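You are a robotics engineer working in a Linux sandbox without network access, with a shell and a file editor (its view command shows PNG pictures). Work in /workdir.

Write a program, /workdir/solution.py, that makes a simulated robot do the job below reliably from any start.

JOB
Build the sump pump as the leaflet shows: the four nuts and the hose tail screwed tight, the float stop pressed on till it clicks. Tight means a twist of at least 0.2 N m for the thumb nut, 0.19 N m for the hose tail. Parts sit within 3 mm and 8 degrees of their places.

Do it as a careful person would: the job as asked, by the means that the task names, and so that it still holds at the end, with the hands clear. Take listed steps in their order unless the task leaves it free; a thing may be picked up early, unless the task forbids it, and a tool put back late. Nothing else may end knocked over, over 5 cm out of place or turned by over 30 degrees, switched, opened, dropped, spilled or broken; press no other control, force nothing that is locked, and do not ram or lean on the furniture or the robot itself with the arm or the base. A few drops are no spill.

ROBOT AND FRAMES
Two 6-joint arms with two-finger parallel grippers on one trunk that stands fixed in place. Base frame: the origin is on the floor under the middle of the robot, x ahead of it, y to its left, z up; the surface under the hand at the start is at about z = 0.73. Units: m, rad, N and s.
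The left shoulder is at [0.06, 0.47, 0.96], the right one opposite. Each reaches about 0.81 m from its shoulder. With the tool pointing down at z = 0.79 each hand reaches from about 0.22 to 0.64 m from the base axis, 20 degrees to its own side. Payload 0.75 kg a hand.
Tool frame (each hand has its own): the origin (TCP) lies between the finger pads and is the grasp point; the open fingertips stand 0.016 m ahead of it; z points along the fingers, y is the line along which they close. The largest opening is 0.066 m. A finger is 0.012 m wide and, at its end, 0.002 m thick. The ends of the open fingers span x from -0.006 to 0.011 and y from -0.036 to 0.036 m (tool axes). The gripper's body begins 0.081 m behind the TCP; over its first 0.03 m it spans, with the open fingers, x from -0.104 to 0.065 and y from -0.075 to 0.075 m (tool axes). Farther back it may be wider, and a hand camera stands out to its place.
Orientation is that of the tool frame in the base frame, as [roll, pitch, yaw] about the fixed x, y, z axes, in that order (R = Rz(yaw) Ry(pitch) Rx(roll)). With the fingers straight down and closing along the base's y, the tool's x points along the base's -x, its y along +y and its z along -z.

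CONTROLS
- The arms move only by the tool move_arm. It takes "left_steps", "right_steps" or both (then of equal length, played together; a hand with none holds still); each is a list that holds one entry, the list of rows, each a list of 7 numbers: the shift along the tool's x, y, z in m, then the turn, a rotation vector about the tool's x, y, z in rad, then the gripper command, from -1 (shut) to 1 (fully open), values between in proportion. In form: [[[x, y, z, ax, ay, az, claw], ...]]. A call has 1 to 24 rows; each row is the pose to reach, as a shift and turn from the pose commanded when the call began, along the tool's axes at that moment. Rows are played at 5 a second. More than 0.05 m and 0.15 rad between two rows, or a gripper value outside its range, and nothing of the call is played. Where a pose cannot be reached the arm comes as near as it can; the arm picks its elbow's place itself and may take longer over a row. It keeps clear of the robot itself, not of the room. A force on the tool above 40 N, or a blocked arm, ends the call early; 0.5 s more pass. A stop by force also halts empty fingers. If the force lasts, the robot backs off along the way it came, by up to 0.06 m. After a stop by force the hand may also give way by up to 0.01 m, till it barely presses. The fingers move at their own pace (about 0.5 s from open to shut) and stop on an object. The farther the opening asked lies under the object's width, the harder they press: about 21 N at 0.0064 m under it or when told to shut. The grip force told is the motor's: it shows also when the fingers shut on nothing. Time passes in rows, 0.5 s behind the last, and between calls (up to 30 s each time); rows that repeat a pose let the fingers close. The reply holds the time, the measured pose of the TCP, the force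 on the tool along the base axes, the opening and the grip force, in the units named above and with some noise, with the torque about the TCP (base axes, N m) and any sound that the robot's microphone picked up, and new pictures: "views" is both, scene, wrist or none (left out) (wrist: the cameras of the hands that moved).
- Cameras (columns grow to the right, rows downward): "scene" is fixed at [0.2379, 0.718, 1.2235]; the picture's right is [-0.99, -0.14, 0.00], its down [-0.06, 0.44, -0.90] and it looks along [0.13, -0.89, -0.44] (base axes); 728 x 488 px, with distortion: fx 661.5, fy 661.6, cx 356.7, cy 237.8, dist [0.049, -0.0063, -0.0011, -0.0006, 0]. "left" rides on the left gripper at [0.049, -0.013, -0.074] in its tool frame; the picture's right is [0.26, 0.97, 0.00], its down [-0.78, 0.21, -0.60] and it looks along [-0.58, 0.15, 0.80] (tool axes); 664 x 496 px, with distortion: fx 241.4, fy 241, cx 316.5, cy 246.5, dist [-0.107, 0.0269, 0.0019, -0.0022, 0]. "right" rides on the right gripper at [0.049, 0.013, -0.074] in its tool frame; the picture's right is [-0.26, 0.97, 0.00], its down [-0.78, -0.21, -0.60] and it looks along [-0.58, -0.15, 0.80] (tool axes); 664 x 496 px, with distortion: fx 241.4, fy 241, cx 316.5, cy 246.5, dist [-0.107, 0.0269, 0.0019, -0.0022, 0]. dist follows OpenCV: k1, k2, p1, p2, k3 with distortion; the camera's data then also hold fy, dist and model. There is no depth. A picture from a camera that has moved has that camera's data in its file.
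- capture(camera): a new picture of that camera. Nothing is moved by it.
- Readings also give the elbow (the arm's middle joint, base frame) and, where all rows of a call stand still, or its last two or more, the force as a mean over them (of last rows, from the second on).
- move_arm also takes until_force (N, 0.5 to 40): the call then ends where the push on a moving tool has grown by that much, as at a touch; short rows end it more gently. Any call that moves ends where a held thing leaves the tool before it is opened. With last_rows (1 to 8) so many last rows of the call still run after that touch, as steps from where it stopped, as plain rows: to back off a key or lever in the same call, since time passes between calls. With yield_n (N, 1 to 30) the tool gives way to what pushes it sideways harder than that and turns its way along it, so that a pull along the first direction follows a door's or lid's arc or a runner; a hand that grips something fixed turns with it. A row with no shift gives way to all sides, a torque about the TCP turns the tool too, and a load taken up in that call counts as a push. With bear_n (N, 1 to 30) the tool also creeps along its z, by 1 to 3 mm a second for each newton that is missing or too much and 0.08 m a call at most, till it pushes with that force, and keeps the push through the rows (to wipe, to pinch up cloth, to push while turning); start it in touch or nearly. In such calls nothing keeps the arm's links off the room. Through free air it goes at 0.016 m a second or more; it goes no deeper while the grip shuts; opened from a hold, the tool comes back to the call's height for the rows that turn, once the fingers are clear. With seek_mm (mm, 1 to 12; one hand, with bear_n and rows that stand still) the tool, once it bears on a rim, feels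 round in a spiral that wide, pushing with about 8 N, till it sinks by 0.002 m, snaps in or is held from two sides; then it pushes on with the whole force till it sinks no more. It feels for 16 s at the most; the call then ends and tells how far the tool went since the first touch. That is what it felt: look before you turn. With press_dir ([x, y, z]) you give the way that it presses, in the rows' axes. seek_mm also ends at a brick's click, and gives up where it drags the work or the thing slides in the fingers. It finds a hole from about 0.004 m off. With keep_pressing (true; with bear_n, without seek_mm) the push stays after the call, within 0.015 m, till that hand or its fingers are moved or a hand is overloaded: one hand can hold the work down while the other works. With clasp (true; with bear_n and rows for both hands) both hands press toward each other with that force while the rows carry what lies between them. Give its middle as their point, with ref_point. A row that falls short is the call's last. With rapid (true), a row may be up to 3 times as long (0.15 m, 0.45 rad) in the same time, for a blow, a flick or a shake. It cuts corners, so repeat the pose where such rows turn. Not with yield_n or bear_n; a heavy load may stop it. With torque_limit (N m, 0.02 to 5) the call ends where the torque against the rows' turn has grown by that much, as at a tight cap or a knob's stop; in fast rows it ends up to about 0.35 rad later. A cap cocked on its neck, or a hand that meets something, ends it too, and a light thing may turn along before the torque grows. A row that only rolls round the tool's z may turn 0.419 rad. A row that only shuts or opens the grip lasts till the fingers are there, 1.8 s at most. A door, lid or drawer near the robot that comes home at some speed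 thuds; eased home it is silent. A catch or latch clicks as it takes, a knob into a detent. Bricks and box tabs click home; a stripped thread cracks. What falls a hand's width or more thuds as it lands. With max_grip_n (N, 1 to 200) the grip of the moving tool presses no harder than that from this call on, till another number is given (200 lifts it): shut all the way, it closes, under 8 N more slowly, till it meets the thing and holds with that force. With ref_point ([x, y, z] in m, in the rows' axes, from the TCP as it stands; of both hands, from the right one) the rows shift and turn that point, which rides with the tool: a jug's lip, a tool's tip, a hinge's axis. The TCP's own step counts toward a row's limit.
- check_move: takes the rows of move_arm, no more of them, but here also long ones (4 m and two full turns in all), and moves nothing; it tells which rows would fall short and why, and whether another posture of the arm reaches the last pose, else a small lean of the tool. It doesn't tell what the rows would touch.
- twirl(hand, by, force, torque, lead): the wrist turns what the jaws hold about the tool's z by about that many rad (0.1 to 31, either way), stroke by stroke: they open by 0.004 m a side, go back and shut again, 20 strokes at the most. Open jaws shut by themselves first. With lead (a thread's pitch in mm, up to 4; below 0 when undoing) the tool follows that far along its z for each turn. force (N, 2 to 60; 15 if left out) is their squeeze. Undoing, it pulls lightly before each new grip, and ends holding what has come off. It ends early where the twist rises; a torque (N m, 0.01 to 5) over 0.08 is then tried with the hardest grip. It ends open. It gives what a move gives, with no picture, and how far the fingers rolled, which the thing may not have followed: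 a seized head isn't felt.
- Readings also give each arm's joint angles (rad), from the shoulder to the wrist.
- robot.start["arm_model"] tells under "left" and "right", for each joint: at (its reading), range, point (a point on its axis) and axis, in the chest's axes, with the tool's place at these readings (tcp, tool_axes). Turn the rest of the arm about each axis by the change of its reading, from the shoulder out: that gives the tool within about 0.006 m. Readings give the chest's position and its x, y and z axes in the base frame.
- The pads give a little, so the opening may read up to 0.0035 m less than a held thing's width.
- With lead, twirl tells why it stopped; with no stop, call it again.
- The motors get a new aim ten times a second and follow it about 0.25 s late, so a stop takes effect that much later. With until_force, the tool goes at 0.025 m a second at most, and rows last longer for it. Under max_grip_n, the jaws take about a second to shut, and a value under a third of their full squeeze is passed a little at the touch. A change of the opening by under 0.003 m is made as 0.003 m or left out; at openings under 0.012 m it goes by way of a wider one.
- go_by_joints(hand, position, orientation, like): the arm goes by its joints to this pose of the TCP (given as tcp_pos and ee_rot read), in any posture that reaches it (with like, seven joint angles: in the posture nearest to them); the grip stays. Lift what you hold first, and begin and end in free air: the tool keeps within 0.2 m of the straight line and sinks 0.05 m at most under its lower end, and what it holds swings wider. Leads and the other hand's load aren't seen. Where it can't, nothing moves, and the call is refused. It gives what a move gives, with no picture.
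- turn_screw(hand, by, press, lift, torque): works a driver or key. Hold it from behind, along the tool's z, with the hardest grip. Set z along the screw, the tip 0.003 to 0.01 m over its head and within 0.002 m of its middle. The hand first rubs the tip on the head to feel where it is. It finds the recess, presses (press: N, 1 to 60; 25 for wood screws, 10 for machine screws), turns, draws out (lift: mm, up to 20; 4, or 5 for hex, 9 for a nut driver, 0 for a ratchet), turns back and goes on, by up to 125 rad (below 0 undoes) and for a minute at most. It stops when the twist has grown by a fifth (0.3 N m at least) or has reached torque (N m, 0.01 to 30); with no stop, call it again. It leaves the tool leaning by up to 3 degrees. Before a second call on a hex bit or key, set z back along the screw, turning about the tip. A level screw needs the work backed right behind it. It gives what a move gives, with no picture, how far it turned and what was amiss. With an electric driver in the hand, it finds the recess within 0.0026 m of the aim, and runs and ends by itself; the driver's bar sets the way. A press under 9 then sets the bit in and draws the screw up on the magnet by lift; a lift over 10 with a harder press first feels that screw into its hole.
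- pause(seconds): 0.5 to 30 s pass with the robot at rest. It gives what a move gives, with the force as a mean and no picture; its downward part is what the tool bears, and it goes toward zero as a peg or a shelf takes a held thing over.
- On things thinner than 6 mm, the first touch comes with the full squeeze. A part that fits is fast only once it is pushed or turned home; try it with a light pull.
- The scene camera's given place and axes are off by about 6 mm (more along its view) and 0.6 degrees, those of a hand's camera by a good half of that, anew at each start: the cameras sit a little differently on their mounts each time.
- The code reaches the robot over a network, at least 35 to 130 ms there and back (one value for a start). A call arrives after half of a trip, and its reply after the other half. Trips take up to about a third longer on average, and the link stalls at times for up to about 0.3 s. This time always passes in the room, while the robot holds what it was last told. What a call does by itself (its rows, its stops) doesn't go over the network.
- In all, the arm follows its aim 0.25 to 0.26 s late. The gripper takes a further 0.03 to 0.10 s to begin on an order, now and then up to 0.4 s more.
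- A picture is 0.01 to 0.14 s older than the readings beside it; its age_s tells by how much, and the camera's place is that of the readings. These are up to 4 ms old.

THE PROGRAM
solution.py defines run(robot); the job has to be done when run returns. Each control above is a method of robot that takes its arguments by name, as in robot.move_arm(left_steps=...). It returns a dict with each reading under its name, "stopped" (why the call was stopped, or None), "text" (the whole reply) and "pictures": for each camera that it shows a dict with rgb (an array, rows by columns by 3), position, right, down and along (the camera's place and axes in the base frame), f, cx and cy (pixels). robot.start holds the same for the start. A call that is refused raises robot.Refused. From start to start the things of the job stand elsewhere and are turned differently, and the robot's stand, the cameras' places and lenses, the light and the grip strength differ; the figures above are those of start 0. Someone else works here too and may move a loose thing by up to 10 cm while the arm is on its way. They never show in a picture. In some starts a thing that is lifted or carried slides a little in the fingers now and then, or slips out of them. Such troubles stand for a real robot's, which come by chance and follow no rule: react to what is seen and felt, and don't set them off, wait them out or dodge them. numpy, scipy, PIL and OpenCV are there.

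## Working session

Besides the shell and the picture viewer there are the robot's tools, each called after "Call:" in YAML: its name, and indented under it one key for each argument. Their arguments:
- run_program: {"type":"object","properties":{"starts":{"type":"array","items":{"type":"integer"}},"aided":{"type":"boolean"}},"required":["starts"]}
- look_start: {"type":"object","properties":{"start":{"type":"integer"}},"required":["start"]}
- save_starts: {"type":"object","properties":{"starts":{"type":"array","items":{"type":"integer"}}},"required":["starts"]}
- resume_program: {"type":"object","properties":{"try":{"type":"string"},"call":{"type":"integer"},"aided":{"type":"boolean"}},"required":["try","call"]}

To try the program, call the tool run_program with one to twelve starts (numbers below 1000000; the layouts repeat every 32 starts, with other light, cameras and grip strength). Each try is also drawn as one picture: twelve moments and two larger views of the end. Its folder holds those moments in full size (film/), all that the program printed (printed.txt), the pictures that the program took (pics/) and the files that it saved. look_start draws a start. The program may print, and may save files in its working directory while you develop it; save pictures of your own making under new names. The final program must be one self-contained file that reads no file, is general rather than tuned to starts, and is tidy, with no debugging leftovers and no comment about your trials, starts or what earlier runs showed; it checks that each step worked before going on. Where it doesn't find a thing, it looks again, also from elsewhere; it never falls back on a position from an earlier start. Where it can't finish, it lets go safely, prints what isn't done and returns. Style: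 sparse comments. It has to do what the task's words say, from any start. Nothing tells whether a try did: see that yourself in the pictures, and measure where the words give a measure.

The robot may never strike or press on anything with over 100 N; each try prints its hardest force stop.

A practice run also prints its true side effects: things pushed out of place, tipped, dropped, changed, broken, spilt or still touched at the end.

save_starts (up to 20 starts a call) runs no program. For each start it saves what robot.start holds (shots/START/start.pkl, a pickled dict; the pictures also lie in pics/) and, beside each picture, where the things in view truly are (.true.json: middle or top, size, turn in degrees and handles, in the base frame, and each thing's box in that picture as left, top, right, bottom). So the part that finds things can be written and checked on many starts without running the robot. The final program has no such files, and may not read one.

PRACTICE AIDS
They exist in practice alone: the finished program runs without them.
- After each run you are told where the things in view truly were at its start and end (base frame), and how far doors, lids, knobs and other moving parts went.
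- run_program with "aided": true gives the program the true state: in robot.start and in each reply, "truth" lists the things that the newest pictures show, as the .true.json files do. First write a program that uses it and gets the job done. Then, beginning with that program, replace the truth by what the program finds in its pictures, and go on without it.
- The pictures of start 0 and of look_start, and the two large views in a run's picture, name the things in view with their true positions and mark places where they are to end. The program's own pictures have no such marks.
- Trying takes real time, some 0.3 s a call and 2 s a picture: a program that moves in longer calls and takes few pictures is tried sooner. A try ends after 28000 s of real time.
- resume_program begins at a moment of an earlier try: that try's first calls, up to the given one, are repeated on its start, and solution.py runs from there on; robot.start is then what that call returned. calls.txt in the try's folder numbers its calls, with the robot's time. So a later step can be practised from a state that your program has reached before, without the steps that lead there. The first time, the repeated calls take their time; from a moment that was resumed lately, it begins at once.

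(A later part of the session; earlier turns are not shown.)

```bash
cd /workdir; cat src/k_fitting.py
```

```text
# ---------------------------------------------------------------- building the pump

class Seat:
    """Where a part comes to rest on its guide, with heights over that (mm).

    entry: it meets its stud, rod or bore; clear: it passes over all else; lift: the hand needs room from here up;
    loose: it may be let go; floor: the hand lowers it no farther; thread: how far it is screwed on from there.
    """

    def __init__(self, kind, at, entry, clear=0, guide=FOOT, lift=0, loose=4.5, floor=-5, thread=0):
        self.kind, self.guide, self.at, self.part, self.done = kind, guide, np.array(at) * MM, None, False
        self.entry, self.clear, self.lift = entry * MM, max(entry, clear) * MM, lift * MM
        self.loose, self.floor, self.thread = loose * MM, floor * MM, thread * MM
        self.turned, self.twists, self.tight = 0, [], 0


def leaflet():
    crosswise = [STUDS[k] for k in (0, 2, 1, 3)]
    return [Seat(SHAFT, (0, 0, 3.5), 13.7, 20), Seat(SCREEN, (0, 0, 0), 17.2, 80),
            Seat(BUSH, (0, 0, 13.7), 60.3, guide=SHAFT), Seat(CASING, (0, 0, 17.2), 43.5, 62),
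            Seat(IMPELLER, (0, 0, 22.7), 51.3, guide=SHAFT), Seat(SEAL, (0, 0, 19.1), 7, 42, CASING, 36, 8.5, 0),
            Seat(MOTOR, (0, 0, 42), 18.7, 38),
            *[Seat(WASHER, (*at, 48), 12.7, lift=5, loose=10.4, floor=4) for at in crosswise],
            *[Seat(NUT, (*at, 55.2), 5.5, 8, thread=5.2) for at in crosswise],
            Seat(VALVE, (*OUTLET, 20), 23.7, guide=CASING, floor=-2),
            Seat(TAIL, (*OUTLET, 39), 5, 17, CASING, thread=6),
            Seat(FLOAT, (*ROD, 7.5), 84.5), Seat(STOP, (*ROD, 83), 9, loose=10.5, floor=1)]


# How the fingers take a threaded part: its width there, their height over its final place, the turn that is surely free.
WRENCH = {NUT: (0.0255, 0.0045, 34), TAIL: (0.0226, 0.030, 13), STOP: (0.0, 0.0158, 0)}
TIGHT = 5


class Fitter(Handler):
    """Fits the parts one after the other."""

    def __init__(self, robot):
        super().__init__(robot)
        self.seats, self.troubles = leaflet(), (Trouble, robot.Refused)
        self.perch = Seat(WASHER, (*ROD, 82), 10, floor=0)

    def stretch(self, T):
        """How far the hands have to stretch for the studs of a foot at this pose; most so across the motor."""
        studs = apply(T, np.c_[STUDS, np.zeros(4)] * MM)[:, :2]
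        ways = np.array([arm.shoulder[:2] - studs for arm in self.arms])
        across = np.maximum(0, (unit(ways) * unit(T[:2, 3] - studs)).sum(-1))
        return (np.maximum(0, np.linalg.norm(ways, axis=-1) - 0.58) * (1 + 2 * across ** 2)).min(0).max()

    def draw_near(self):
        """Slide the bare foot by a few centimetres if its far studs are hard to reach."""
        foot, options = self.foot, []
        others, start = self.bodies(foot) + self.racks, foot.T
        outline = FOOT.shape.skin()[FOOT.shape.skin()[:, 2] < 0][::3]
        room, overhang = min(clearance(skin_balls(*foot.body), others), 0.012), beyond(self.board, apply(start, outline)).max()
        for x, y, yaw in itertools.product(np.arange(-40, 1, 8) * MM, np.arange(-40, 41, 8) * MM, (0, 8, -8, 16, -16)):
            T = shift((x, y, 0)) @ start @ pose(rot(Z * yaw * DEG))
            if norm((T - self.origin)[:2, 3]) < 0.041 and beyond(self.board, apply(T, outline)).max() <= max(overhang, 0):
                options.append((self.stretch(T) + 0.1 * np.hypot(x, y) + 0.0002 * abs(yaw), T))
        for cost, T in sorted(options, key=lambda o: o[0]):
            if cost > self.stretch(start) - 0.012:
                return
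            if all(clearance(skin_balls(FOOT.shape, start @ step(gap(start, T) * u)), others, room) >= room - 0.002 for u in (1, 0.5)):
                move = self.plan(foot, T, 0.01)
                show(foot, move)  #D
                log('DRAW', self.stretch(start), self.stretch(T), (T - start)[:3, 3] / MM, gap(start, T)[5] / DEG)  #D
                if move:
                    arm = move.take.arm
                    self.seize(foot, move.take)
                    try:
                        arm.settle(foot.T @ inv(start) @ T @ inv(foot.held), within=0.002, tries=2, pace=0.004)
                    finally:
                        self.release(arm, move.take.opening)
                    self.find_pump(arm)
                return

    def guide(self, seat):
        return next(p for p in self.parts if p.kind is seat.guide and p.place is not None)

    def site(self, seat):
        return self.guide(seat).T @ shift(seat.at)

    def spots(self, part, avoid):
        """A washer can also pass from hand to hand on the tip of the float rod."""
        yield from super().spots(part, avoid)
        perch = self.site(self.perch)
        if part.kind is WASHER and clearance(skin_balls(WASHER.shape, perch), self.bodies(self.foot)) > 0.005:
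            yield perch @ SPINS, 0

    def set_down(self, part, stance):
        if stance.T[2, 3] < PLATE + 0.07 or part.kind is not WASHER:
            return super().set_down(part, stance)
        self.insert(part, stance, self.perch, 0.025)
        part.place, part.relays = None, part.relays + 1

    def aim(self, arm, seat, fresh):
        """Look at the load, the pump and the part that guides the load."""
        view, guide = arm.picture(), self.guide(seat)
        if arm.load:
            self.see_load(arm, view)
        if not self.locate(view, fresh) and fresh:
            self.find_pump(arm)
            raise Trouble('the pump was not seen well')
        if guide.kind is SHAFT:
            upright = self.foot.T @ shift(guide.place[:3, 3])
            guesses = [guide.T] + [upright @ pose(rot(S[:3, 0] * 0.04)) for S in SPINS[::4] if fresh]
            found = self.see(view, guide, upright if fresh else guide.T,
                             doubt(sigmas(0.0003, 0.0003, 0.04 if fresh else 0.006, 0.002)), guesses=guesses)
            if found.count > 20 and found.score > 0.35:
                guide.place = pose((inv(self.foot.T) @ found.T)[:3, :3], guide.place[:3, 3])
        elif guide.kind is CASING:
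            found = self.see(view, guide, guide.T, doubt(sigmas(0.0003, 0.0001, 0.001, 0.004)))
            if found.count > 60 and found.good:
                guide.place = level(inv(self.foot.T) @ found.T, guide.place[2, 3])
        guide.T = self.foot.T @ guide.place
        return view

    def wiggle(self, arm, goal, radius, press):
        """Circle with the load while it presses lightly; True if it sinks."""
        before = arm.height(goal)
        radii = radius * np.minimum(np.minimum(np.arange(1, 25) / 12, np.arange(23, -1, -1) / 3), 1)
        poses = [shift(r * rot(Z * 0.8 * k) @ X) @ arm.over(goal, before - press) for k, r in enumerate(radii)]
        arm.play(solve(arm.shoulder, np.array(poses)), touching=True)
        log('  wiggle', radius / MM, gap(goal, arm.T @ arm.load.held)[:3] / MM, arm.reply[arm.name + '_wrist_force'])  #D
        return arm.height(goal) < before - 0.0015

    def insert(self, part, stance, seat, rise):
        """Lower a held part into its seat and let go of it."""
        arm, held, site = stance.arm, part.held, self.site(seat)
        spin = pose((inv(site) @ stance.T)[:3, :3])
        part.goal = site @ spin
        tool = arm.over(part.goal, rise)
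        aside = shift(-0.025 * unit(tool[:3, 0] * (1, 1, 0))) @ tool
        self.visit(arm, aside if seat.guide is SHAFT and strain(arm.shoulder, aside) < np.inf else tool)
        heights = [seat.clear + 0.007] + [seat.entry + 0.008] * bool(seat.clear > seat.entry + 0.015) + [seat.entry + 0.004]
        for k, height in enumerate(heights):
            self.aim(arm, seat, k == 0)
            goal, slip = self.site(seat) @ spin, gap(held, part.held)
            if norm(slip[:3]) > 0.005 or norm(slip[3:]) > 0.12 or norm((goal - site)[:3, 3]) > 0.018:
                raise Trouble(f'the {part.kind.name} has to be aimed anew')
            arm.settle(arm.over(goal, height), part.held[:3, 3], 0.0004, 3 if height == heights[-1] else 2)
        log('  start', gap(goal, arm.T @ part.held)[:3] / MM, gap(goal, arm.T @ part.held)[3:] / DEG)  #D
        arm.heard, lag, radii = '', 0.003 if part.kind is WASHER else 0.0045, [0.0015, 0.003]
        for _ in range(5):
            if self.lower(arm, goal, max(seat.entry - 0.008, seat.floor), 0.003, lag):
                self.lower(arm, goal, seat.floor, 0.005, lag)
            left = arm.height(goal) - seat.loose
            if left < -0.0025 or not radii or (left < -0.0005 and len(radii) < 2):
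                break
            if not self.wiggle(arm, goal, radii[0], lag - 0.001):
                radii.pop(0)
        self.see_load(arm, arm.picture())
        left = arm.height(goal) - max(seat.loose, (seat.entry - 0.008) * (self.failures > 1))
        log('  left', left / MM, gap(goal, arm.T @ part.held)[:3] / MM, gap(goal, arm.T @ part.held)[3:] / DEG)  #D
        if left > 0 or angle(part.T[:3, 2], goal[:3, 2]) > 0.25:
            raise Trouble(f'the {part.kind.name} does not go in')
        if part.kind is STOP:
            self.push(arm, 0.018)
        self.release(arm, arm.width + 0.007)
        part.T, part.place, seat.part = goal, inv(self.foot.T) @ goal, part
        self.check(arm, seat)

    def push(self, arm, depth):
        """Press down by steps until something is heard to snap home."""
        start = arm.T
        for down in np.arange(0.003, depth + 0.001, 0.003):
            if not self.snapped():
                arm.go(lifted(start, -down), pace=0.002, touching=True)
                log('  push', down / MM, (arm.T - start)[2, 3] / MM, arm.reply[arm.name + '_wrist_force'], arm.heard)  #D

    def snapped(self):
        return any(word in arm.heard for arm in self.arms for word in ('snap', 'click'))

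    def check(self, arm, seat):
        """See that a part sits in its seat; where it shows elsewhere, it is loose again."""
        part, kind = seat.part, seat.kind
        for close in (False, True):
            for view in self.look(part.middle, 0.17, arm=arm) if close else [arm.picture()]:
                self.locate(view, fresh=close)
                found = self.see(view, part, part.T, doubt(sigmas(0.0012, 0.002, 0.04, 0.02 - 0.018 * kind.round)), 0.004)
                x = gap(part.T, found.T)
                log('CHECK', kind.name, found.good, x[:3] / MM, x[3:] / DEG)  #D
                if found.good and norm(x[:2]) < 0.0035 and x[2] < 0.0035 and norm(x[3:]) < 0.11:
                    if kind in (SCREEN, CASING, MOTOR):
                        part.place = level(inv(self.foot.T) @ found.T, part.place[2, 3])
                    return
                if close and found.good:
                    part.T, part.place, seat.part = found.T, None, None
                    raise Trouble(f'the {kind.name} does not sit right')
        T, place, part.place, seat.part = part.T, part.place, None, None
        if self.search(part) and not part.near(T):
            raise Trouble(f'the {kind.name} fell off')
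        part.T, part.place, part.lost, seat.part = T, place, False, part

    def wrench(self, seat):
        """The best way to stand over a threaded part: the arm, its lean, and the wrist's range that is free."""
        rolls, things, site = np.arange(-2.8, 2.81, 0.07), self.things(seat.part), self.site(seat)[:3, 3]
        balls, away = hand_balls(round(WRENCH[seat.kind][0] / MM) + 6), unit((site - self.foot.T[:3, 3]) * (1, 1, 0))
        stands, best = [], (np.inf, None)
        for arm, back, out in itertools.product(self.arms, (0, 3, 6, 9, 13, 18, 24, 30, 36), (0, 4, 8, 12)):
            inward = unit((arm.shoulder - site) * (1, 1, 0))
            lean = swing(Z, Z + np.tan(back * DEG) * inward + np.tan(out * DEG) * away)
            tool = self.grip_pose(seat, arm, lean, 0)
            cost = max(strain(arm.shoulder, T, 0.7) for T in (tool, lifted(tool, 0.025))) + 6 * norm(lean)
            stands.append((cost + 0.3 * self.failures * self.dice.random(), arm, lean, tool))
        for cost, arm, lean, tool in sorted(stands, key=lambda s: s[0]):
            if cost + 0.3 >= best[0]:
                break
            tools = np.array([tool @ pose(rot(Z * roll)) for roll in rolls])
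            runs, count = ndimage.label([abs(T[2, 1]) < 0.22 and all(
                clearance(moved(lifted(T, h), balls), things, 0.003) >= 0.003 for h in (0, 0.025)) for T in tools])
            for run in (np.flatnonzero(runs == k + 1)[:42] for k in range(count)):
                total = cost + 16 / len(run) + self.blindness(tools[run[[len(run) // 2]]], 0.03)[0]
                if len(run) > 4 and total < best[0]:
                    best = total, arm, lean, rolls[run[0]], rolls[run[-1]]
        if best[1] is None:
            raise Trouble(f'no hand can turn the {seat.kind.name}')
        return best[1:]

    def grip_pose(self, seat, arm, lean, roll):
        """The tool's pose round a threaded part, with the wrist at this roll."""
        site = self.site(seat)
        point = apply(site, Z * (WRENCH[seat.kind][1] + 0.004 - seat.thread))
        R = rot(lean) @ rot(swing(Z, site[:3, 2])) @ rot(Z * heading(point - arm.shoulder)) @ DOWN
        return pose(R @ rot(Z * roll), point) @ shift(Z * (0.004 - TIP[2]))

    def stroke(self, arm, q, reach, opening, careful):
        """Open, roll back, shut and roll on. Returns the twist that is left on the wrist."""
        if careful:
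            arm.clasp(opening)
            arm.roll(q, [-reach], [opening])
            arm.clasp(0)
            arm.roll(q, [reach] * 2, [0] * 2)
        else:
            arm.roll(q, [arm.q[5] - q[5]] + [-reach] * 4 + [reach] * 2, [opening] * 3 + [0] * 4)
        return -arm.moment @ arm.T[:3, 2]

    def screw(self, seat, arm, lean, middle, half):
        """Turn a part, by short strokes near its end, until the pads slip on it; False if the fingers lose it."""
        width, _, free = WRENCH[seat.kind]
        opening, end, astray, was_near = width + 0.007, seat.turned + 1.5 * free + 6, True, False
        for count in itertools.count():
            if seat.tight >= TIGHT or seat.turned > end:
                return True
            near = seat.turned > free or seat.tight > 0
            if astray or near != was_near or count % 12 == 0:
                arm.clasp(opening)
                if count:
                    arm.roll(q, [0], [opening])
                if count % 12 == 0:
                    self.aim(arm, seat, fresh=False)
                tool = self.grip_pose(seat, arm, lean, middle) @ shift(-X * 0.002 * near)
                arm.settle(tool, within=0.0006)
                q = solve(arm.shoulder, tool)
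            reach = min(half, 0.25 if seat.tight else 0.36 if near else 0.8)
            twist = self.stroke(arm, q, reach, opening, careful=seat.tight > 0)
            log('  stroke', count, twist, arm.width / MM, gap(tool, arm.T)[:3] / MM, arm.reply[arm.name + '_wrist_force'], seat.turned)  #D
            if abs(arm.width - width) > 0.004:
                return False
            seat.twists.append(twist)
            seat.turned, astray, was_near = seat.turned + 2 * reach, norm(gap(tool, arm.T)[:3]) > 0.004, near
            hard = twist > min(np.median(seat.twists[:8]), 0.11) + 0.085
            seat.tight = seat.tight + 1 if hard else max(0, seat.tight - 0.5 * (not astray))

    def tighten(self, seat):
        part, (arm, lean, low, high) = seat.part, self.wrench(seat)
        middle, opening = (low + high) / 2, WRENCH[seat.kind][0] + 0.007
        log('WRENCH', arm.name, norm(lean) / DEG, low / DEG, high / DEG)  #D
        self.visit(arm, lifted(self.grip_pose(seat, arm, lean, middle), 0.03), opening)
        self.aim(arm, seat, fresh=True)
        arm.settle(lifted(self.grip_pose(seat, arm, lean, middle), 0.012), within=0.001, tries=2)
        held = self.screw(seat, arm, lean, middle, (high - low) / 2)
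        self.release(arm, opening)
        view = self.aim(arm, seat, fresh=False)
        home = self.site(seat) @ shift(-Z * seat.thread)
        found = max((self.see(view, part, lifted(home, h), doubt(sigmas(0.0007, 0.003, 0.02, 0.002)))
                     for h in (0, seat.thread)), key=lambda f: f.score)
        left = gap(home, found.T)[2]
        log('TIGHT', part.kind.name, seat.tight, len(seat.twists), left / MM)  #D
        if seat.tight < TIGHT and not found.good:
            self.check(arm, seat)
        if not held or (left > 0.003 if found.good else seat.tight < TIGHT):
            seat.tight = min(seat.tight, TIGHT - 2) * (left < 0.003)
            raise Trouble(f'the {part.kind.name} is not tight')
        part.T, part.place = home, inv(self.foot.T) @ home

    def press(self, seat):
        """Press the float stop home with the shut fingertips."""
        arm, lean, low, high = self.wrench(seat)
        self.visit(arm, lifted(self.grip_pose(seat, arm, lean, (low + high) / 2), 0.03), 0.004)
        self.aim(arm, seat, fresh=True)
        arm.clasp(0)
        tool = self.grip_pose(seat, arm, lean, (low + high) / 2) @ shift(-X * TIP[0])
        arm.settle(lifted(tool, 0.012))
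        self.push(arm, 0.03)
        arm.rise(0.03)
        if not self.snapped():
            raise Trouble('the float stop did not click')

    def fill(self, seat):
        """Put the handiest loose part into a seat, unless a lost one turns out to have dropped into it."""
        loose = [p for p in self.parts if p.kind is seat.kind and p.place is None]
        for part in loose:
            if part.lost and self.search(part) and part.near(self.site(seat)):
                part.T, seat.part = self.site(seat), part
                part.place = inv(self.foot.T) @ part.T
                return self.check(self.nearest(part.middle), seat)
        loose = [part for part in loose if not part.lost]
        if not loose:
            raise Trouble(f'the {seat.kind.name} was not found')
        rise = max(seat.clear + 0.015, CRUISE - self.site(seat)[2, 3])
        goal = self.site(seat) @ shift(Z * seat.lift)

        def cost(part):
            move = self.plan(part, goal, rise - seat.lift)
            return -1 if part.arm else move.cost if move else 20 + norm(part.middle - goal[:3, 3])
        part = min(loose, key=cost) if loose[1:] else loose[0]
        for other in [arm.load for arm in self.arms if arm.load not in (None, part)]:
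            self.bring(other, None, 0)
        if part.arm and self.failures % 3 == 2:
            self.bring(part, None, 0)
        self.insert(part, self.bring(part, goal, rise - seat.lift), seat, rise)

    def mount(self, seat):
        if seat.part is None:
            self.fill(seat)
        if seat.thread:
            self.tighten(seat)
        if seat.kind is STOP and not self.snapped():
            self.press(seat)
        if seat.kind in (SCREEN, CASING, MOTOR, NUT, TAIL, FLOAT):
            self.join(seat.part)

    def persist(self, action, tries):
        """Repeat an action until it works."""
        for self.failures in range(tries):
            try:
                if self.failures:
                    self.recover()
                return action()
            except self.troubles as trouble:
                log('TROUBLE', trouble)  #D
                checkpoint(self, f'trouble{_ROBOT[0].calls}')  #D
                if self.failures == tries - 1:
                    raise

    def build(self):
        if not self.pump:
            self.persist(self.calibrate, 2)
        if not self.surveyed:
            self.persist(lambda: self.identify(self.survey()), 2)
            checkpoint(self, 'survey')  #D
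        if not self.seats[0].done:
            self.origin = self.foot.T
            self.persist(lambda: self.failures < 3 and self.draw_near(), 5)
            checkpoint(self, 'near')  #D
        for seat in self.seats:
            if not seat.done:
                self.persist(lambda: self.mount(seat), 8)
                seat.done = True
                checkpoint(self, f'{self.seats.index(seat):02d}{seat.kind.name.split()[-1]}')  #D

    def leave(self):
        """Set down what the hands hold, and take them out of the way."""
        self.recover()
        for arm in self.arms:
            if arm.load:
                self.bring(arm.load, None, 0)
        for arm in self.arms:
            self.park(arm)


def run(robot):
    fitter = Fitter(robot)
    for action in (fitter.build, lambda: fitter.persist(fitter.leave, 3)):
        try:
            action()
        except fitter.troubles as trouble:
            print(f'Stopped: {trouble}.')
    missing = [seat.kind.name for seat in fitter.seats if not seat.done]
    print('Not done: ' + ', '.join(missing) if missing else 'The pump is built.')
```

```bash
cd /workdir; cat src/j_handling.py
```

```text
# ---------------------------------------------------------------- taking and setting down

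SPINS = np.array([pose(rot(Z * a * DEG)) for a in range(0, 360, 15)])
PADS = TIP - Z * 0.005
RELAY_TOLL = 1.5
LANDMARKS = FOOT.shape.points(24)[0]
Stance = collections.namedtuple('Stance', 'cost arm T tool width opening')
Move = collections.namedtuple('Move', 'cost take put direct')


def twins(kind, T, flipped=False):
    """The poses in which a part looks and fits as it does in this one."""
    if not kind.round:
        return T[None]
    if T[2, 2] < 0.99:
        T = T @ pose(rot(Z * np.arctan2(T[2, 1], T[2, 0])))
    ends = [T] + [T @ turn(Y * np.pi, kind.shape.middle)] * bool(flipped and kind.two_way and T[2, 2] < 0.7)
    return np.concatenate([end @ SPINS for end in ends])


def headroom(T, kind):
    """How far a part has to be lifted for the journey."""
    return max(0.045, CRUISE - skin_balls(kind.shape, T)[:, 2].min())


class Handler(Bench):
    """Takes parts and sets them down."""

    def __init__(self, robot):
        super().__init__(robot)
        self.failures, self.dice = 0, np.random.default_rng(1)

    def spots(self, part, avoid):
        """Free places on the board: for each the part's equal poses there, and a toll."""
        kind = part.kind
        free = (beyond(self.board, GRID) < 0.012).astype(np.uint8)
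        for shape, T in self.bodies(part) + self.racks:
            cv2.fillConvexPoly(free, cv2.convexHull(cells(apply(T, shape.skin()))[:, ::-1].copy()), 0)
        room = cv2.distanceTransform(free, cv2.DIST_L2, 5) * PITCH_XY
        ways = [(S[:3, :3], SPINS[:1], 0) for S in SPINS[::2]]
        if kind.round:
            ways = [(np.eye(3), SPINS[::2], 2 * (kind is SHAFT))]
            if kind is SHAFT or (part.T[2, 2] < 0.7 and kind not in (WASHER, SEAL)):
                ways += [(S[:3, :3] @ rot(Y * np.pi / 2), SPINS[::12], 1) for S in SPINS[::3]]
        for x, y in itertools.product(np.arange(-0.135, 0.136, 0.03), np.arange(-0.36, 0.361, 0.03)):
            point = apply(self.board, (x, y, 0))
            for R, spins, toll in ways if norm(point - avoid) > 0.06 + kind.radius else []:
                T = resting(kind, R, point, BOARD)
                least = room[tuple(cells(apply(T, kind.shape.skin()[::3])).T)].min()
                if least > 0.012:
                    yield T @ spins, toll + 20 * max(0, 0.035 - least)

    def stance(self, part, grasp, poses, strains, rise, taking, things):
        """The best of these ways for the hand to stand at a part, or None."""
        arm, hold, width, _ = grasp
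        best, things = None, things + [(part.kind.shape, None)]
        for k in np.argsort(strains):
            if not strains[k] < (best.cost if best else np.inf):
                break
            tool, things[-1] = poses[k] @ hold, (part.kind.shape, poses[k])
            for extra, toll in ((0.014, 0), (0.008, 0.3)) if taking else ((0.007, 0),):
                opening = min(width + extra, OPEN)
                balls = moved(tool, hand_balls(int(opening / MM)))
                balls[:, 3] += np.clip(0.08 * (np.linalg.norm(balls[:, :3] - apply(tool, TIP), axis=1) - opening / 2), 0, 0.006)
                room = 0.004
                for height in (0, 0.01, 0.025, (0.025 + rise) / 2, rise):
                    if room > -0.004:
                        room = clearance(balls + (0, 0, height, 0), things if taking else things[:-1], room)
                cost = strains[k] + toll + 250 * (0.004 - room)
                if room > (-0.003 if part.arm else -0.001) and (best is None or cost < best.cost):
                    best = Stance(cost, arm, poses[k], tool, width, opening)
                if room == 0.004:
                    break
        return best

    def plan(self, part, goal, rise, spots=()):
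        """The first move on the cheapest way to a goal, straight or by one of the spots; None if there is none.

        Costs begin as what the joints alone allow, and the room for the hand is checked only where it matters.
        """
        kind, things = part.kind, self.things(part)
        grasps = [(arm, *grasp) for arm in self.arms for grasp in kind.grasps]
        grasps += [(part.arm, inv(part.held), part.arm.width, 0)] if part.arm else []
        stops = [twins(kind, part.T, True), twins(kind, part.T if goal is None else goal)] + [s for s, _ in spots]
        rises = [headroom(part.T, kind), rise] + [headroom(s[0], kind) for s, _ in spots]
        sizes = [len(s) for s in stops]
        poses, ends = np.concatenate(stops), np.cumsum([0] + sizes)
        lifts = np.repeat([shift(Z * h) for h in rises], sizes, 0)
        strains = self.dice.random((len(grasps), len(poses))) * 0.4 * min(self.failures, 3)
        for row, grasp in zip(strains, grasps):
            tools, spare = poses @ grasp[1], not (part.arm and grasp is grasps[-1])
            row += np.maximum(*(strain(grasp[0].shoulder, T, spare) for T in (tools, lifts @ tools)))
            row += np.where(tools[:, 2, 2] < -0.1, 2 * abs(tools[:, 2, 1]), np.inf)
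            row[ends[1]:ends[2]] += np.inf if goal is None else self.blindness(tools[ends[1]:ends[2]], rise, (kind.shape, grasp[1]))
        costs = np.minimum.reduceat(strains, ends[:-1], 1)
        base, known, unknown = np.array([[g[3]] for g in grasps]), {}, np.ones(costs.shape, bool)
        if part.arm:
            costs[:, 0], costs[-1, 0], unknown[:, 0], known[len(grasps) - 1, 0] = np.inf, 0, False, None
        tolls = np.array([np.inf, 0] + [RELAY_TOLL * (1 + part.relays) + toll for _, toll in spots])
        hope = np.array([12 + 3 * (1 - s[0, 2, 2]) + 5 * norm(s[0, :3, 3] - self.foot.T[:3, 3]) for s in stops])
        hope += np.inf if part.relays > 2 else 0
        while True:
            guess = costs + (len(known) / 150) ** 2 * unknown
            there, on = base + guess + guess[:, :1], (base + guess + guess[:, 1:2])[:len(grasps) - bool(part.arm)]
            rest = np.where(np.arange(len(stops)) == 1, 0, np.minimum(on.min(0), hope))
            total = there.min(0) + rest + tolls
            stop = total.argmin()
            if total[stop] == np.inf or (goal is not None and costs[:, 1].min() == np.inf):
                return None
            first, second = there[:, stop].argmin(), on[:, stop].argmin()
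            needed = [(first, 0), (first, stop)] + [(second, 1), (second, stop)] * bool(stop > 1 and rest[stop] < hope[stop])
            g, s = next((key for key in needed if key not in known), (None, None))
            if g is None:
                return Move(total[stop], known[first, 0], known[first, stop], stop == 1)
            known[g, s] = self.stance(part, grasps[g], stops[s], strains[g, ends[s]:ends[s + 1]], rises[s],
                                      s != 1 and not (part.arm and g == len(grasps) - 1), things)
            costs[g, s], unknown[g, s] = known[g, s].cost if known[g, s] else np.inf, False

    def blindness(self, tools, rise, load=None):
        """A cost for tool poses from which the camera sees little of the pump past the fingers and their load."""
        P = (apply(self.foot.T, LANDMARKS) - Z * rise / 2 - tools[:, None, :3, 3]) @ tools[:, :3, :3]
        shown = ahead(P)
        if load:
            shape, hold = load
            shown[shown] = ~shape.hides(apply(hold, EYE), apply(hold, P[shown]))
        return np.interp(shown.mean(1), (0, 0.05, 0.18, 0.32), (8, 3, 0.7, 0))

    def bring(self, part, goal, rise, avoid=Z):
        """Get a part into a hand that can put it at the goal, and return the stance there.

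        With no goal the part is set down on a free spot.
        """
        for _ in range(10):
            if not part.arm and (part.lost or part.unsure) and not self.search(part):
                raise Trouble(f'the {part.kind.name} was not found')
            aim = None if part.unsure else goal
            move = self.plan(part, aim, rise)
            if move is None or move.cost > RELAY_TOLL + 0.6:
                move = self.plan(part, aim, rise, list(self.spots(part, avoid)))
            show(part, move)  #D
            if move is None:
                self.unblock(part, goal is not None)
            elif not part.arm:
                self.take(part, move.take)
            elif move.direct:
                return move.put
            else:
                self.set_down(part, move.put)
                if goal is None:
                    return None
        raise Trouble(f'the {part.kind.name} could not be brought to its place')

    def unblock(self, part, allowed):
        """Move the nearest loose neighbour out of the way of a part."""
        skin = skin_balls(*part.body)
        gaps = {p: clearance(skin, [p.body], 0.07) for p in self.parts if p.place is None and not p.lost and p is not part}
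        if part.arm or not allowed or min(gaps.values(), default=1) >= 0.07:
            part.unsure = True
            raise Trouble(f'no way was found to move the {part.kind.name}')
        self.bring(min(gaps, key=gaps.get), None, 0, part.middle)

    def seize(self, part, stance):
        arm, kind, rise = stance.arm, part.kind, headroom(part.T, part.kind)
        part.T, hold = stance.T, inv(stance.T) @ stance.tool
        lean = 0.02 if part.T[2, 2] > 0.995 else 0.07
        self.visit(arm, lifted(stance.tool, rise), stance.opening)
        for height, side, reach in ((0.022, 0.005, 0.014), (0, 0.001, 0.004)):
            cov = doubt(sigmas(side, min(side, 0.003), lean, lean * (2 - 1.9 * kind.round)))
            guesses = [part.T @ turn(lean * S[:3, 0], kind.shape.middle) for S in SPINS[::6] if lean > 0.05]
            found = self.see(arm.picture(), part, part.T, cov, reach, guesses=guesses)
            if not found.good:
                part.unsure = True
                raise Trouble(f'the {kind.name} is not where it was')
            part.T, part.score = found.T, found.score
            x = gap(stance.T, found.T)
            if norm(x[:3]) > 0.015 or norm(x[3:]) > 0.2:
                raise Trouble(f'the {kind.name} has been moved')
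            if not arm.settle(lifted(part.T @ hold, height), TIP, *((0.001, 2) if height else (0.0006, 3))) and not height:
                self.release(arm, stance.opening)
                raise Trouble(f'something is in the way of the fingers at the {kind.name}')
        if apply(stance.tool, TIP)[2] < BOARD + 0.002 and kind in (WASHER, SEAL):
            arm.go(lifted(arm.T, -0.003), pace=0.002, touching=True)
        log('at', gap(part.T @ hold, arm.T)[:3] / MM)  #D
        arm.clasp(0)
        log('grip', arm.width / MM, stance.width / MM, arm.reply[arm.name + '_grip_force'])  #D
        if abs(arm.width + 0.001 - stance.width) > 0.003:
            part.unsure = True
            self.release(arm, stance.opening)
            raise Trouble(f'the fingers missed the {kind.name}')
        part.arm, part.width, part.shape, arm.load = arm, arm.width, kind.shape, part
        held = inv(arm.T) @ part.T
        part.held = part.taken = shift(-Y * apply(held @ hold, TIP)) @ held

    def take(self, part, stance):
        self.seize(part, stance)
        self.lift(stance.arm)
        self.see_load(stance.arm, stance.arm.picture(), 0.0012)

    def lift(self, arm):
        """Go straight up until the hand and its load are free to travel."""
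        balls, obstacles = moved(arm.T, arm.balls()), self.obstacles()
        height = next((h for h in np.arange(0, 0.13, 0.005) if clearance(balls + (0, 0, h, 0), obstacles) > 0.012), 0.13)
        if height:
            arm.rise(height + 0.002)

    def see_load(self, arm, view, spread=0.0007):
        """Fit the held part; where it has slid or swung between the pads, find it there."""
        part = arm.load
        T, in_pads, droop = arm.T @ part.held, shift(-PADS) @ part.held, 0.1 if part.kind is SEAL else 0.025
        swings = [X * a for a in (-0.24, -0.16, -0.08, 0.08, 0.16, 0.24) if part.kind is SEAL]
        found = self.see(view, part, T, doubt([spread] * 3 + [droop, 0.04, 0.025], in_pads),
                         guesses=[arm.T @ turn(v, PADS) @ part.held for v in swings])
        if found.score < max(SEEN + 0.05, part.score - 0.12) and found.count > 15:
            swings += [Y * a * DEG for a in range(-84, 90, 12) if a]
            wide = self.see(view, part, T, doubt([0.007, 0.0012, 0.007, 2 * droop, 0.5, 0.1], in_pads), 0.016, None,
                            [arm.T @ part.taken] + [arm.T @ turn(v, PADS) @ part.held for v in swings], arm.T[:3, [0, 2]].T)
            between = apply(inv(wide.T) @ arm.T, PADS + np.outer(np.linspace(-0.5, 0.5, 15) * arm.width, Y))
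            if wide.score > found.score + 0.06 and part.kind.shape.distance(between).min() < 0.007:
                found = wide
        if found.count > 15 and found.score < SEEN - 0.07:
            part.T, part.unsure = T, True
            raise Trouble(f'the {part.kind.name} is not seen in the fingers')
        part.T, part.held, part.unsure = found.T, inv(arm.T) @ found.T, False
        part.score = max(found.score, part.score - 0.04)

    def release(self, arm, opening):
        part = arm.load
        arm.go(arm.T, touching=True)
        if part:
            part.T, part.arm, part.held, arm.load = arm.T @ part.held, None, None, None
        arm.clasp(opening)
        arm.rise(0.02, pace=0.004)
        self.lift(arm)

    def lower(self, arm, goal, floor, stride, lag=0.0045):
        """Lower the load to a height over the goal; False if it is held up on the way."""
        aim = arm.height(goal)
        while aim > floor:
            aim = max(aim - stride, floor)
            arm.go(arm.over(goal, aim), pace=0.002, touching=True)
            log('  lower', aim / MM, gap(goal, arm.T @ arm.load.held)[:3] / MM, arm.reply[arm.name + '_wrist_force'])  #D
            if arm.height(goal) > aim + lag:
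                return False
        return True

    def set_down(self, part, stance):
        arm = stance.arm
        self.visit(arm, arm.over(stance.T, CRUISE - BOARD))
        if not part.unsure:
            self.see_load(arm, arm.picture())
        arm.settle(arm.over(stance.T, 0.03 if part.unsure else 0.009), within=0.0015, tries=2)
        self.lower(arm, stance.T, -0.02 if part.unsure else -0.009, 0.004)
        self.release(arm, stance.opening)
        found = self.see(arm.picture(), part, stance.T, doubt(sigmas(0.003, 0.002, 0.03, 0.05 - 0.048 * part.kind.round)), 0.008)
        part.T, part.unsure = found.T if found.good else stance.T, not found.good or found.T[2, 2] < 0.99
        part.relays += 1

    def recover(self):
        """After trouble: note what has left the fingers, and get both hands into free air."""
        for arm in self.arms:
            part = arm.load
            if part and arm.width < 0.4 * part.width:
                part.T, part.arm, part.held, part.lost, arm.load = arm.T @ part.held, None, None, True, None
            if not arm.load and arm.opening < arm.width - 0.002:
                arm.clasp(arm.width + 0.007)
            self.lift(arm)
```

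```bash
cd /workdir; cat src/i_bench.py src/f_parts.py
```

```text
# ---------------------------------------------------------------- the bench

ROOM = (Shape().block((450, 0), (400, 900), 0, TABLE / MM).block((0, 0), (190, 900), 0, 835)
        .tube(90, 0, 1000, at=(60, 470)).tube(90, 0, 1000, at=(60, -470)), np.eye(4))
PLANK = Shape().block((0, 0), BOARD_HALF / MM + 2, -12, 0)
LEAFLET = Shape().block((100, 0), (100, 250), -50, 320)
COVER = Shape().block((0, 0), (300, 700), -70, 48)
CRUISE = BOARD + 0.064
SEEN, LIKELY = 0.45, 0.54
PLAINEST_FIRST = CASING, MOTOR, FLOAT, SEAL, VALVE, STOP, NUT, IMPELLER, SCREEN, WASHER, TAIL, BUSH, SHAFT


def sigmas(side, height, lean, spin):
    return np.array([side, side, height, lean, lean, spin])


class Bench:
    """The two arms and what is known about the things in front of them."""

    def __init__(self, robot):
        self.arms = [Arm(robot, 'right'), Arm(robot, 'left')]
        self.board, self.surveyed = shift((0.46, -0.08, BOARD)), False
        self.foot, self.foot_doubt, self.parts, self.racks, self.pump = None, None, [], [], []

    def bodies(self, *but):
        return [p.body for p in self.parts if not (p.arm or p.lost or p in but)]

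    def things(self, *but):
        leaflet = self.board @ pose(rot(Y * 0.4), (BOARD_HALF[0] + 0.015, 0, TABLE - BOARD))
        return [ROOM, (PLANK, self.board), (LEAFLET, leaflet)] + self.racks + self.bodies(*but)

    def obstacles(self):
        """What a travelling hand keeps off: also a layer over the bench in which something may stand unseen."""
        return self.things() + [(COVER, lifted(self.board, 0 if self.surveyed else 0.06))]

    def park(self, arm):
        T = pose(DOWN, arm.shoulder + (0.27, 0, 0.02))
        if norm(arm.T[:3, 3] - T[:3, 3]) > 0.03:
            arm.travel(T, self.obstacles())

    def visit(self, arm, T, opening=None):
        """Bring a hand to a pose, with the other arm out of its way."""
        self.park(self.arms[arm is self.arms[0]])
        arm.travel(T, self.obstacles(), opening)

    def nearest(self, point):
        return min(self.arms, key=lambda arm: norm(point - arm.shoulder))

    def look(self, point, distance, along=-Z, arm=None, **options):
        """A list with a picture of a point from about this direction; empty where the arm cannot get there."""
        arm = arm or self.nearest(point)
        T = arm.viewpoint(point, self.obstacles(), distance, along, **options)
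        if T is None:
            return []
        self.visit(arm, T, None if arm.load else OPEN)
        return [arm.picture()]

    def calibrate(self):
        """Look at the foot from several sides with each arm: that shows the arms' errors, and the board."""
        views, sights = [], []

        def own():
            return [view for view, _, _ in sights if view.arm is arm]

        def sight(view):
            views.append(view)
            if arm.fingers < 0.92:
                arm.find_fingers(view)
            refresh(view)
            starts = [self.foot.T] if own() else [T for _, T in foot_guesses(view)]
            best = max((fit([view], FOOT.shape, T, [0.02] * 3 + [0.06] * 3, (8, 6, 4, 2, 1, 1)) for T in starts),
                       key=lambda f: f.score)
            log('foot', arm.name, best.score, best.count)  #D
            if best.score > 0.55 and best.count > 170:
                if self.foot is None:
                    self.foot = Part(FOOT, best.T)
                    self.foot.place, self.parts = np.eye(4), [self.foot]
                sights.append((view, inv(view.T) @ best.T, best.cov))
                self.foot.T = calibrate(self.arms, self.foot.T, sights)

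        for arm in self.arms:
            for spot in (None, (0.42, -0.08), (0.42, 0.04), (0.42, -0.22), (0.32, -0.08), (0.52, -0.08), (0.42, 0.2)):
                for view in self.look(np.array([*spot, PLATE]), 0.3, arm=arm) if spot else [arm.picture()]:
                    sight(view)
                if own():
                    break
            else:
                raise Trouble(f'the {arm.name} camera does not find the pump foot')
            out = unit((self.foot.middle - arm.shoulder) * (1, 1, 0))
            side = np.cross(Z, out)
            for k, (distance, spin, lean) in enumerate((
                    (0.24, 0, 0.5 * out), (0.24, 90, 0.5 * side), (0.24, 150, 0 * out), (0.24, -90, 0.4 * out),
                    (0.3, 150, 0.5 * out), (0.3, -60, out - 0.5 * side), (0.32, 60, out + 0.5 * side), (0.3, 0, out))):
                if k < 4 or len(own()) < 4:
                    for view in self.look(self.foot.T[:3, 3], distance, lean - Z, arm, spins=spin + np.array([0, -30, 30])):
                        sight(view)
        for view in views:
            refresh(view)
        for arm in self.arms:
            arm.wood = wood_colour(own(), self.foot.T)
        self.board = Map(views).board()
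        self.join(self.foot)

    def survey(self):
        points = [(x, y, 0) for k, y in enumerate((0.42, 0.21, 0, -0.21, -0.42))
                  for x in (-0.15, 0, 0.14)[::1 if k % 2 else -1]]
        return [view for point in apply(self.board, points) for view in self.look(point, 0.25)]

    def identify(self, views):
        """Find all parts in pictures of the whole bench: first those that are plain to see, then the others."""
        chart = Map(views)
        self.board, self.surveyed = chart.board(), True
        self.parts = [self.foot] + [Part(kind, self.foot.T) for kind in PLAINEST_FIRST for _ in range(kind.number)]
        for part in self.parts[1:]:
            part.lost = True
        for least, kind in itertools.product((LIKELY, SEEN - 0.07), PLAINEST_FIRST):
            lost = [part for part in self.parts if part.kind is kind and part.lost]
            matches = lost and find(views, chart, self.board, kind, len(lost), self.bodies(), bool(kind.rack))
            for part, found in zip(lost, matches):
                if found.score > least:
                    self.adopt(part, found, views)

    def adopt(self, part, found, views):
        kind, point = part.kind, found.middle
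        part.T, part.lost, part.shape = found.T, False, kind.racked if found.racked else kind.shape
        part.unsure = found.score < SURE - 0.1 * found.racked or found.T[2, 2] < 0.995
        part.unsure |= kind.round and not found.racked and beyond(self.board, point) > -kind.radius
        if found.racked:
            self.racks.append((kind.rack[1], found.T))
        if kind is MOTOR:
            options = [part.T @ pose(rot(Z * k * np.pi / 2)) for k in range(4)]
            proof = np.array([sum(label_proof(view, T, self.bodies(part)) for view in views) for T in options])
            second, first = np.argsort(proof)[2:]
            part.T, part.unsure = options[first], part.unsure or proof[first] - proof[second] < 15
            log('label', proof)  #D
        log('found', kind.name, found.score, point / MM, angle(found.T[:3, 2], Z) / DEG, part.unsure, truly(kind, part.T))  #D

    def inspect(self, part, point, guesses=()):
        """Look closely from several sides for a loose part near a point: its match, or None, and the pictures."""
        kind = part.kind
        if kind is MOTOR:
            views = [v for a in range(4) for v in self.look(point, 0.2, rot(Z * a * np.pi / 2) @ guesses[0][:3, 1] - Z)]
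        else:
            distance = 0.15 + kind.radius / 2 + kind.height / 2
            views = self.look(point, distance) + self.look(point, distance + 0.02, 0.6 * Y * np.sign(point[1]) - Z)
        ways = [(False, False)] + [(True, False, guesses)] * kind.round + [(False, True)] * (part.shape is kind.racked)
        matches = [match(views, kind, point, self.board, self.bodies(part), 0.012 + 0.2 * kind.height, *way)
                   for way in (ways if kind.round else [(False, False, guesses)]) if views]
        found = max(filter(None, matches), key=lambda m: m.gain + 5 * m.racked, default=None)
        log('inspect', kind.name, found and found.score)  #D
        return found, views

    def candidates(self, part):
        """Close looks at a loose part's last place, then at likely places round it and all over the bench."""
        kind, point, views, tried = part.kind, part.middle, [], []
        if not part.lost:
            yield self.inspect(part, point, [part.T])
        elif on_foot(point, self.bodies()):
            fallen = landing(kind, resting(kind, part.T[:3, :3], point, PLATE), self.bodies())
            for T in (part.goal, fallen)[part.goal is None:]:
                yield self.inspect(part, apply(T, kind.shape.middle), [T, fallen])
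        for stage in ([0 * X], 0.1 * np.array([X, Y, -X, -Y]), None):
            views += (self.survey() if stage is None else
                      [v for d in stage for v in self.look(point * (1, 1, 0) + Z * BOARD + d, 0.25)])
            chart = Map(views)
            matches = [m for racked in {False, part.shape is kind.racked}
                       for m in find(views, chart, self.board, kind, 1, self.bodies(part), racked, strayed=True)]
            for found in sorted(matches, key=lambda m: -m.score)[:2 + 2 * (stage is None)]:
                if found.score > (0.35 if stage is None else SEEN) and all(norm(found.middle - p) > 0.01 for p in tried):
                    tried.append(found.middle)
                    yield self.inspect(part, found.middle, [found.T])

    def search(self, part):
        """Find a loose part anew. A faint match, or one that was of no use before, waits for a better one."""
        best = (SEEN - 0.05, None, None)
        for found, views in self.candidates(part):
            merit = found.score - 0.04 * sum(norm(found.middle - p) < 0.015 for p in part.sightings) if found else 0
            best = max(best, (merit, found, views), key=lambda b: b[0])
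            if merit > LIKELY:
                break
        if best[1]:
            self.adopt(part, *best[1:])
            part.sightings.append(part.middle)
        part.lost, part.unsure = not best[1], False
        return not part.lost

    def see(self, view, part, T, cov, reach=0.0, others=None, guesses=(), plane=(X, Y)):
        """Fit a part near a pose that is known with this covariance; it is also sought within a reach of it."""
        kind = part.kind
        loads = [(arm.load.kind.shape, arm.T @ arm.load.held) for arm in self.arms if arm.load not in (None, part)]
        others = occluders([view], kind, apply(T, kind.shape.middle), (others or self.bodies(part)) + loads)
        starts = [T, *guesses]
        if reach:
            straight, *turned = (sweep([view], kind, part.shape, S, reach, others, plane) for S in starts)
            starts = [T] + [poses[0] for _, poses in [straight] + sorted(turned, key=lambda s: -s[0])[:4]]
        spreads = (4,) * int(kind.radius > 0.04) + (2.5, 1.5, 1, 1)
        fits = [fit([view], part.shape, S, cov, spreads, T, others) for S in starts]
        for f in fits:
            x = gap(T, f.T)
            f.score *= min(1, 0.6 + colour_share(view, kind, f.T, others))
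            f.good, f.gain = f.score > SEEN, (f.count + 10) * (f.score - 0.3) - min(x @ np.linalg.solve(cov, x), 8)
        found = max(fits, key=lambda f: f.gain)
        shot(view, part, found, others)  #D
        log('  see', kind.name, found.score, int(found.count), 'col', colour_share(view, kind, found.T, others), gap(T, found.T)[:3] / MM, gap(T, found.T)[3:] / DEG, truly(kind, found.T))  #D
        return found

    def join(self, part):
        """From now on this fitted part helps to locate the pump."""
        self.pump.append(part)
        self.foot.shape = Group([(p.kind.shape, p.place) for p in self.pump])

    def locate(self, view, fresh=False, guesses=()):
        """Bring the pump's pose up to date, as this hand sees it from here; False if the picture is not clear."""
        T = level(self.foot.T, PLATE) if fresh else self.foot.T
        cov = doubt(sigmas(0.005, 0.003, 0.012, 0.03)) if fresh else 3 * self.foot_doubt + doubt([0.0005] * 3 + [0.004] * 3)
        found = self.see(view, self.foot, T, cov, 0.012 * fresh, self.bodies(*self.pump) + [(SLAB, self.board)], guesses)
        if found.score < SEEN or found.count < 90:
            return False
        self.foot_doubt = found.cov
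        for part in self.parts:
            if part.place is not None:
                part.T = found.T @ part.place
        return True

    def find_pump(self, arm):
        """Look for the pump from above, wherever it may have been moved."""
        for offset in (0 * X, 0.1 * Y, -0.1 * Y):
            for view in self.look(self.foot.middle + offset, 0.24, arm=arm):
                last = self.foot.T
                for T in [last] + [T for _, T in foot_guesses(view)]:
                    self.foot.T = fit([view], self.foot.shape, T, sigmas(0.02, 0.005, 0.03, 0.06), (8, 6, 4)).T
                    if self.locate(view, fresh=True):
                        return
                self.foot.T = last
        raise Trouble('the pump was not found')


# ---------------------------------------------------------------- the pump's parts

TABLE, BOARD, PLATE = 0.730, 0.742, 0.754
BOARD_HALF = np.array([0.16, 0.4])
STUDS = [(47, 47), (-47, 47), (-47, -47), (47, -47)]
ROD, OUTLET = (-98, 0), (88, 0)
TILTS = (0, 5, -5, 12, -12, 24, -24, 36, -36, 48, -48, 60, -60, 75, -75, 90, -90, 110, -110, 135, -135)


def foot_shape():
    s = Shape().block((-5, 0), (120, 68), -12, -2.1).block((-5, 0), (114, 62), -12, 0)
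    s.frame((-5, 0), (119.85, 67.85), -2.15, 0.6)
    s.frame((0, -56), (30.2, 6.1), 0.1).frame((90, -34), (18.1, 6.1), 0.1)
    s.tube(24.6, 0, 17.2, 4.4).ring(24.6, 17.2).ring(4.4, 17.2)
    for at in STUDS:
        s.drum(7.8, 0, 17.2, at=at).drum(2.7, 17.2, 59.5, at=at, ends=(0, 0)).ring(2, 60.7, at)
    s.drum(9, 0, 7, at=ROD).drum(4, 7, 82, at=ROD, ends=(0, 0.5)).drum(2.8, 82, 92, at=ROD, ends=(0, 1))
    return s


def add_lugs(s, radius, height, bore, half, rib):
    for at in STUDS:
        yaw = heading(at)
        R = rot(Z * yaw)
        s.drum(radius, 0, height, bore, at, ends=(0.4, 1)).block((R @ (46, 0, 0))[:2], (14, half), 0, rib, yaw)
        for y, (z, w) in itertools.product((half, -half), ((0.5, 0.4), (rib, 1))):
            s.line(R @ (37, y, z), R @ (57, y, z), w)
    return s


def casing_shape():
    s = Shape().tube(36, 0, 23.6, 30).tube(36, 0, 19.1, 24.8).tube(36, 0, 3, 14.8).wall(36, 0, 23.6).ring(36, 1, w=0.4)
    s.ring(36, 23.6).ring(29.9, 23.6).ring(24.8, 19.1).ring(14.8, 3).ring(29.9, 19.1, w=0.4).ring(24.8, 3, w=0.4)
    s.tube(18, 0, 33, 10.3, OUTLET).wall(18, 0, 33, OUTLET).drum(15.8, 33, 43.7, 10.3, OUTLET, ends=(0, 1))
    s.block((53, 0), (19, 11.8), 0, 15.3)
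    for y, z in itertools.product((11.8, -11.8), (1, 15.3)):
        s.line((36, y, z), (72, y, z), 0.5)
    return add_lugs(s, 8.9, 23.9, 3.4, 4, 20.9)


def motor_shape():
    s = Shape().drum(35.8, 0, 6, ends=(0.4, 0.7)).drum(28.9, 6, 62, ends=(1, 0)).drum(28.9, 62, 73.6, ends=(1, 0.7))
    return add_lugs(s.tube(25, 0, 77.9).ring(25, 77.9, w=0.7).ring(9, 78), 10.8, 5.8, 3.5, 8.2, 5.8)


def grip(width, z, at=(0, 0), azimuth=0, cost=0.0):
    """Where the fingertips take a part: they close along its y, turned by the azimuth (mm, degrees)."""
    return pose(rot(Z * azimuth * DEG), np.array([*at, z]) * MM), width * MM, cost


class Kind:
    """A sort of part. Its origin is the middle of its underside; a round one may be turned about its z at will."""

    def __init__(self, name, paint, shape, grips, round=True, number=1, rack=None, two_way=False):
        self.name, self.paint, self.shape, self.round, self.number = name, paint, shape, round, number
        low, high = shape.bounds()
        self.height, self.radius = high[2], abs(np.r_[low[:2], high[:2]]).max()
        shape.middle, shape.paint = Z * self.height / 2, paint
        self.lying = max(np.arange(90, 115) * DEG, key=lambda a: ((shape.skin() - shape.middle) @ rot(Y * a)[2]).min())
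        self.grips, self.rack, self.two_way = grips, rack, two_way
        self.racked = rack and Group([(shape, np.eye(4)), (rack[1], np.eye(4))])

    def shown(self, held):
        """The share of its edges that the hand's camera sees in front of the fingers; 0 if it is too near."""
        eye = apply(inv(held), EYE)
        P, _, weight = self.shape.outline(eye, 0.006)
        seen = ahead(apply(held, P)) & ~self.shape.hides(eye, P)
        return weight @ seen / weight.sum() * (self.shape.distance(eye[None])[0] > 0.035)

    def grasps(self):
        """Poses of the tool on the part, each with the width between the fingers and a cost."""
        grasps = []
        for (G, width, cost), tilt in itertools.product(self.grips, TILTS if self.round else TILTS[:11]):
            deeper = np.interp(abs(tilt), (48, 75), (0, 0.003))
            tool = G @ pose(rot(Y * tilt * DEG) @ DOWN) @ shift(Z * deeper - TIP)
            shown = 1 if self.round else self.shown(inv(tool))
            balls = moved(tool, hand_balls(round(width / MM) + 2))
            if shown > 0.15 and clearance(balls, [(self.shape, np.eye(4))]) > 0:
                grasps.append((tool, width, cost + abs(tilt) / 40 + 2 * max(0, 1 - shown / 0.3)))
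        return grasps


class Part:
    """held: its pose in a hand; place: its pose on the foot, once fitted; unsure: it has to be looked at again."""

    def __init__(self, kind, T):
        self.kind, self.T, self.shape = kind, T, kind.shape
        self.arm = self.held = self.taken = self.place = None
        self.unsure = self.lost = False
        self.score = self.width = self.relays = 0
        self.sightings, self.goal = [], None

    @property
    def body(self):
        return self.kind.shape, self.T

    @property
    def middle(self):
        return apply(self.T, self.kind.shape.middle)

    def near(self, T):
        x = gap(T, self.T)
        return norm(x[:3]) < 0.006 and angle(T[:3, 2], self.T[:3, 2]) < 0.15 and (self.kind.round or abs(x[5]) < 0.1)


FOOT = Kind('pump foot', GREY, foot_shape(), [grip(52.6, 7, azimuth=a) for a in range(0, 360, 30)], round=False)
SHAFT = Kind('ceramic shaft', GREY | WOOD | GLARE, Shape().drum(4, 0, 74, ends=(0.5, 0.5)), [grip(8, 52)], two_way=True,
             rack=(0.0002, Shape().drum(10.7, 0, 11.3, ends=(0.5, 0.5))))
SCREEN = Kind('inlet screen', GREY, Shape().drum(28.9, 0, 17, 27.1, ends=(0.5, 1)), [grip(57.8, 7)], two_way=True)
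BUSH = Kind('thrust bush', YELLOW | GLARE, Shape().drum(8.4, 0, 9, 5.2, ends=(0.5, 1)), [grip(16.8, 3.5)], two_way=True)
CASING = Kind('pump casing', BLUE, casing_shape(),
              [grip(8, 10, np.multiply(at, 0.7), heading(at) / DEG) for at in STUDS]
              + [grip(11.2, 11, at, a + flip, 0.2) for at, a in (((0, 30.4), 0), ((0, -30.4), 0), ((-30.4, 0), 90))
                 for flip in (0, 180)]
              + [grip(17.8, 13, at, heading(at) / DEG + a, 0.2) for at in STUDS for a in (0, 25, -25, 50, -50)]
              + [grip(36, 22, OUTLET, a, 0.4) for a in (0, 30, -30, 60, -60)], round=False)
IMPELLER = Kind('impeller', GREY, Shape().tube(21.9, 0, 9).ring(21.9, 1.5).drum(12.4, 14.4, 42.3, ends=(1, 0.7))
                .tube(11.15, 0, 44, 4.2).ring(11.15, 44, w=0.7).ring(4.2, 44),
                [grip(24.8, 28), grip(24.8, 35, cost=0.3)])
SEAL = Kind('casing seal', RED, Shape().tube(29.3, 1.6, 3.4, 24.5).tube(27.8, 0, 5, 26)
            .ring(26.9, 2.5, cord=2.65).ring(26.9, 2.5, cord=-2.65), [grip(5, 1, (0, 27)), grip(5, 1, (0, -27))], two_way=True,
            rack=(0.010, Shape().block((0, 17), (28, 5), -10, 0).block((0, -17), (28, 5), -10, 0)))
MOTOR = Kind('pump motor', DARK, motor_shape(), [grip(57.8, 48, azimuth=a) for a in range(0, 360, 15)], round=False)
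WASHER = Kind('stud washer', GREY, Shape().tube(8.9, 0, 2, 3.5).ring(8.9, 2).ring(3.55, 2).ring(8.9, 0, w=0.3),
              [grip(17.8, -3), grip(17.8, 0.3, cost=0.5)], number=4, two_way=True, rack=(0.008, Shape().tube(5.5, -8, 0).tube(2.7, 0, 4)))
NUT = Kind('thumb nut', YELLOW | GLARE, Shape().drum(12.75, 4, 14, 3.2, ends=(0.7, 1)).drum(7, 0, 4, 3.2, ends=(1, 0)), [grip(25.5, 7)], number=4)
VALVE = Kind('check valve', RED, Shape().tube(9.7, 0, 3).ring(9.7, 2.7).drum(4.8, 3, 33.8, ends=(0.3, 0.7)),
             [grip(9.6, 26)])
TAIL = Kind('hose tail', GREY, Shape().drum(20.6, 0, 16.6, ends=(0.7, 1)).tube(10.5, 16.6, 22)
            .tube(11.25, 22, 48, 7.8).wall(12.1, 22, 44, w=0.6).ring(11.25, 48).ring(7.8, 48),
            [grip(41, 7), grip(22.6, 30, cost=0.5)])
FLOAT = Kind('switch float', YELLOW, Shape().drum(21, 4.5, 31, ends=(0.7, 0.7)).tube(16, 0, 36.2, 4.6)
             .ring(16, 36.2).ring(6.35, 36.2).ring(16, 0).ring(6.35, 0),
             [grip(42, 17), grip(42, 26, cost=0.3)])
STOP = Kind('float stop', GREEN, Shape().drum(8.9, 0, 13.6, ends=(0.7, 0.5)).tube(7, 0, 15.8).ring(7, 15.8, w=0.7).ring(3.3, 0),
            [grip(17.8, 6)])
```

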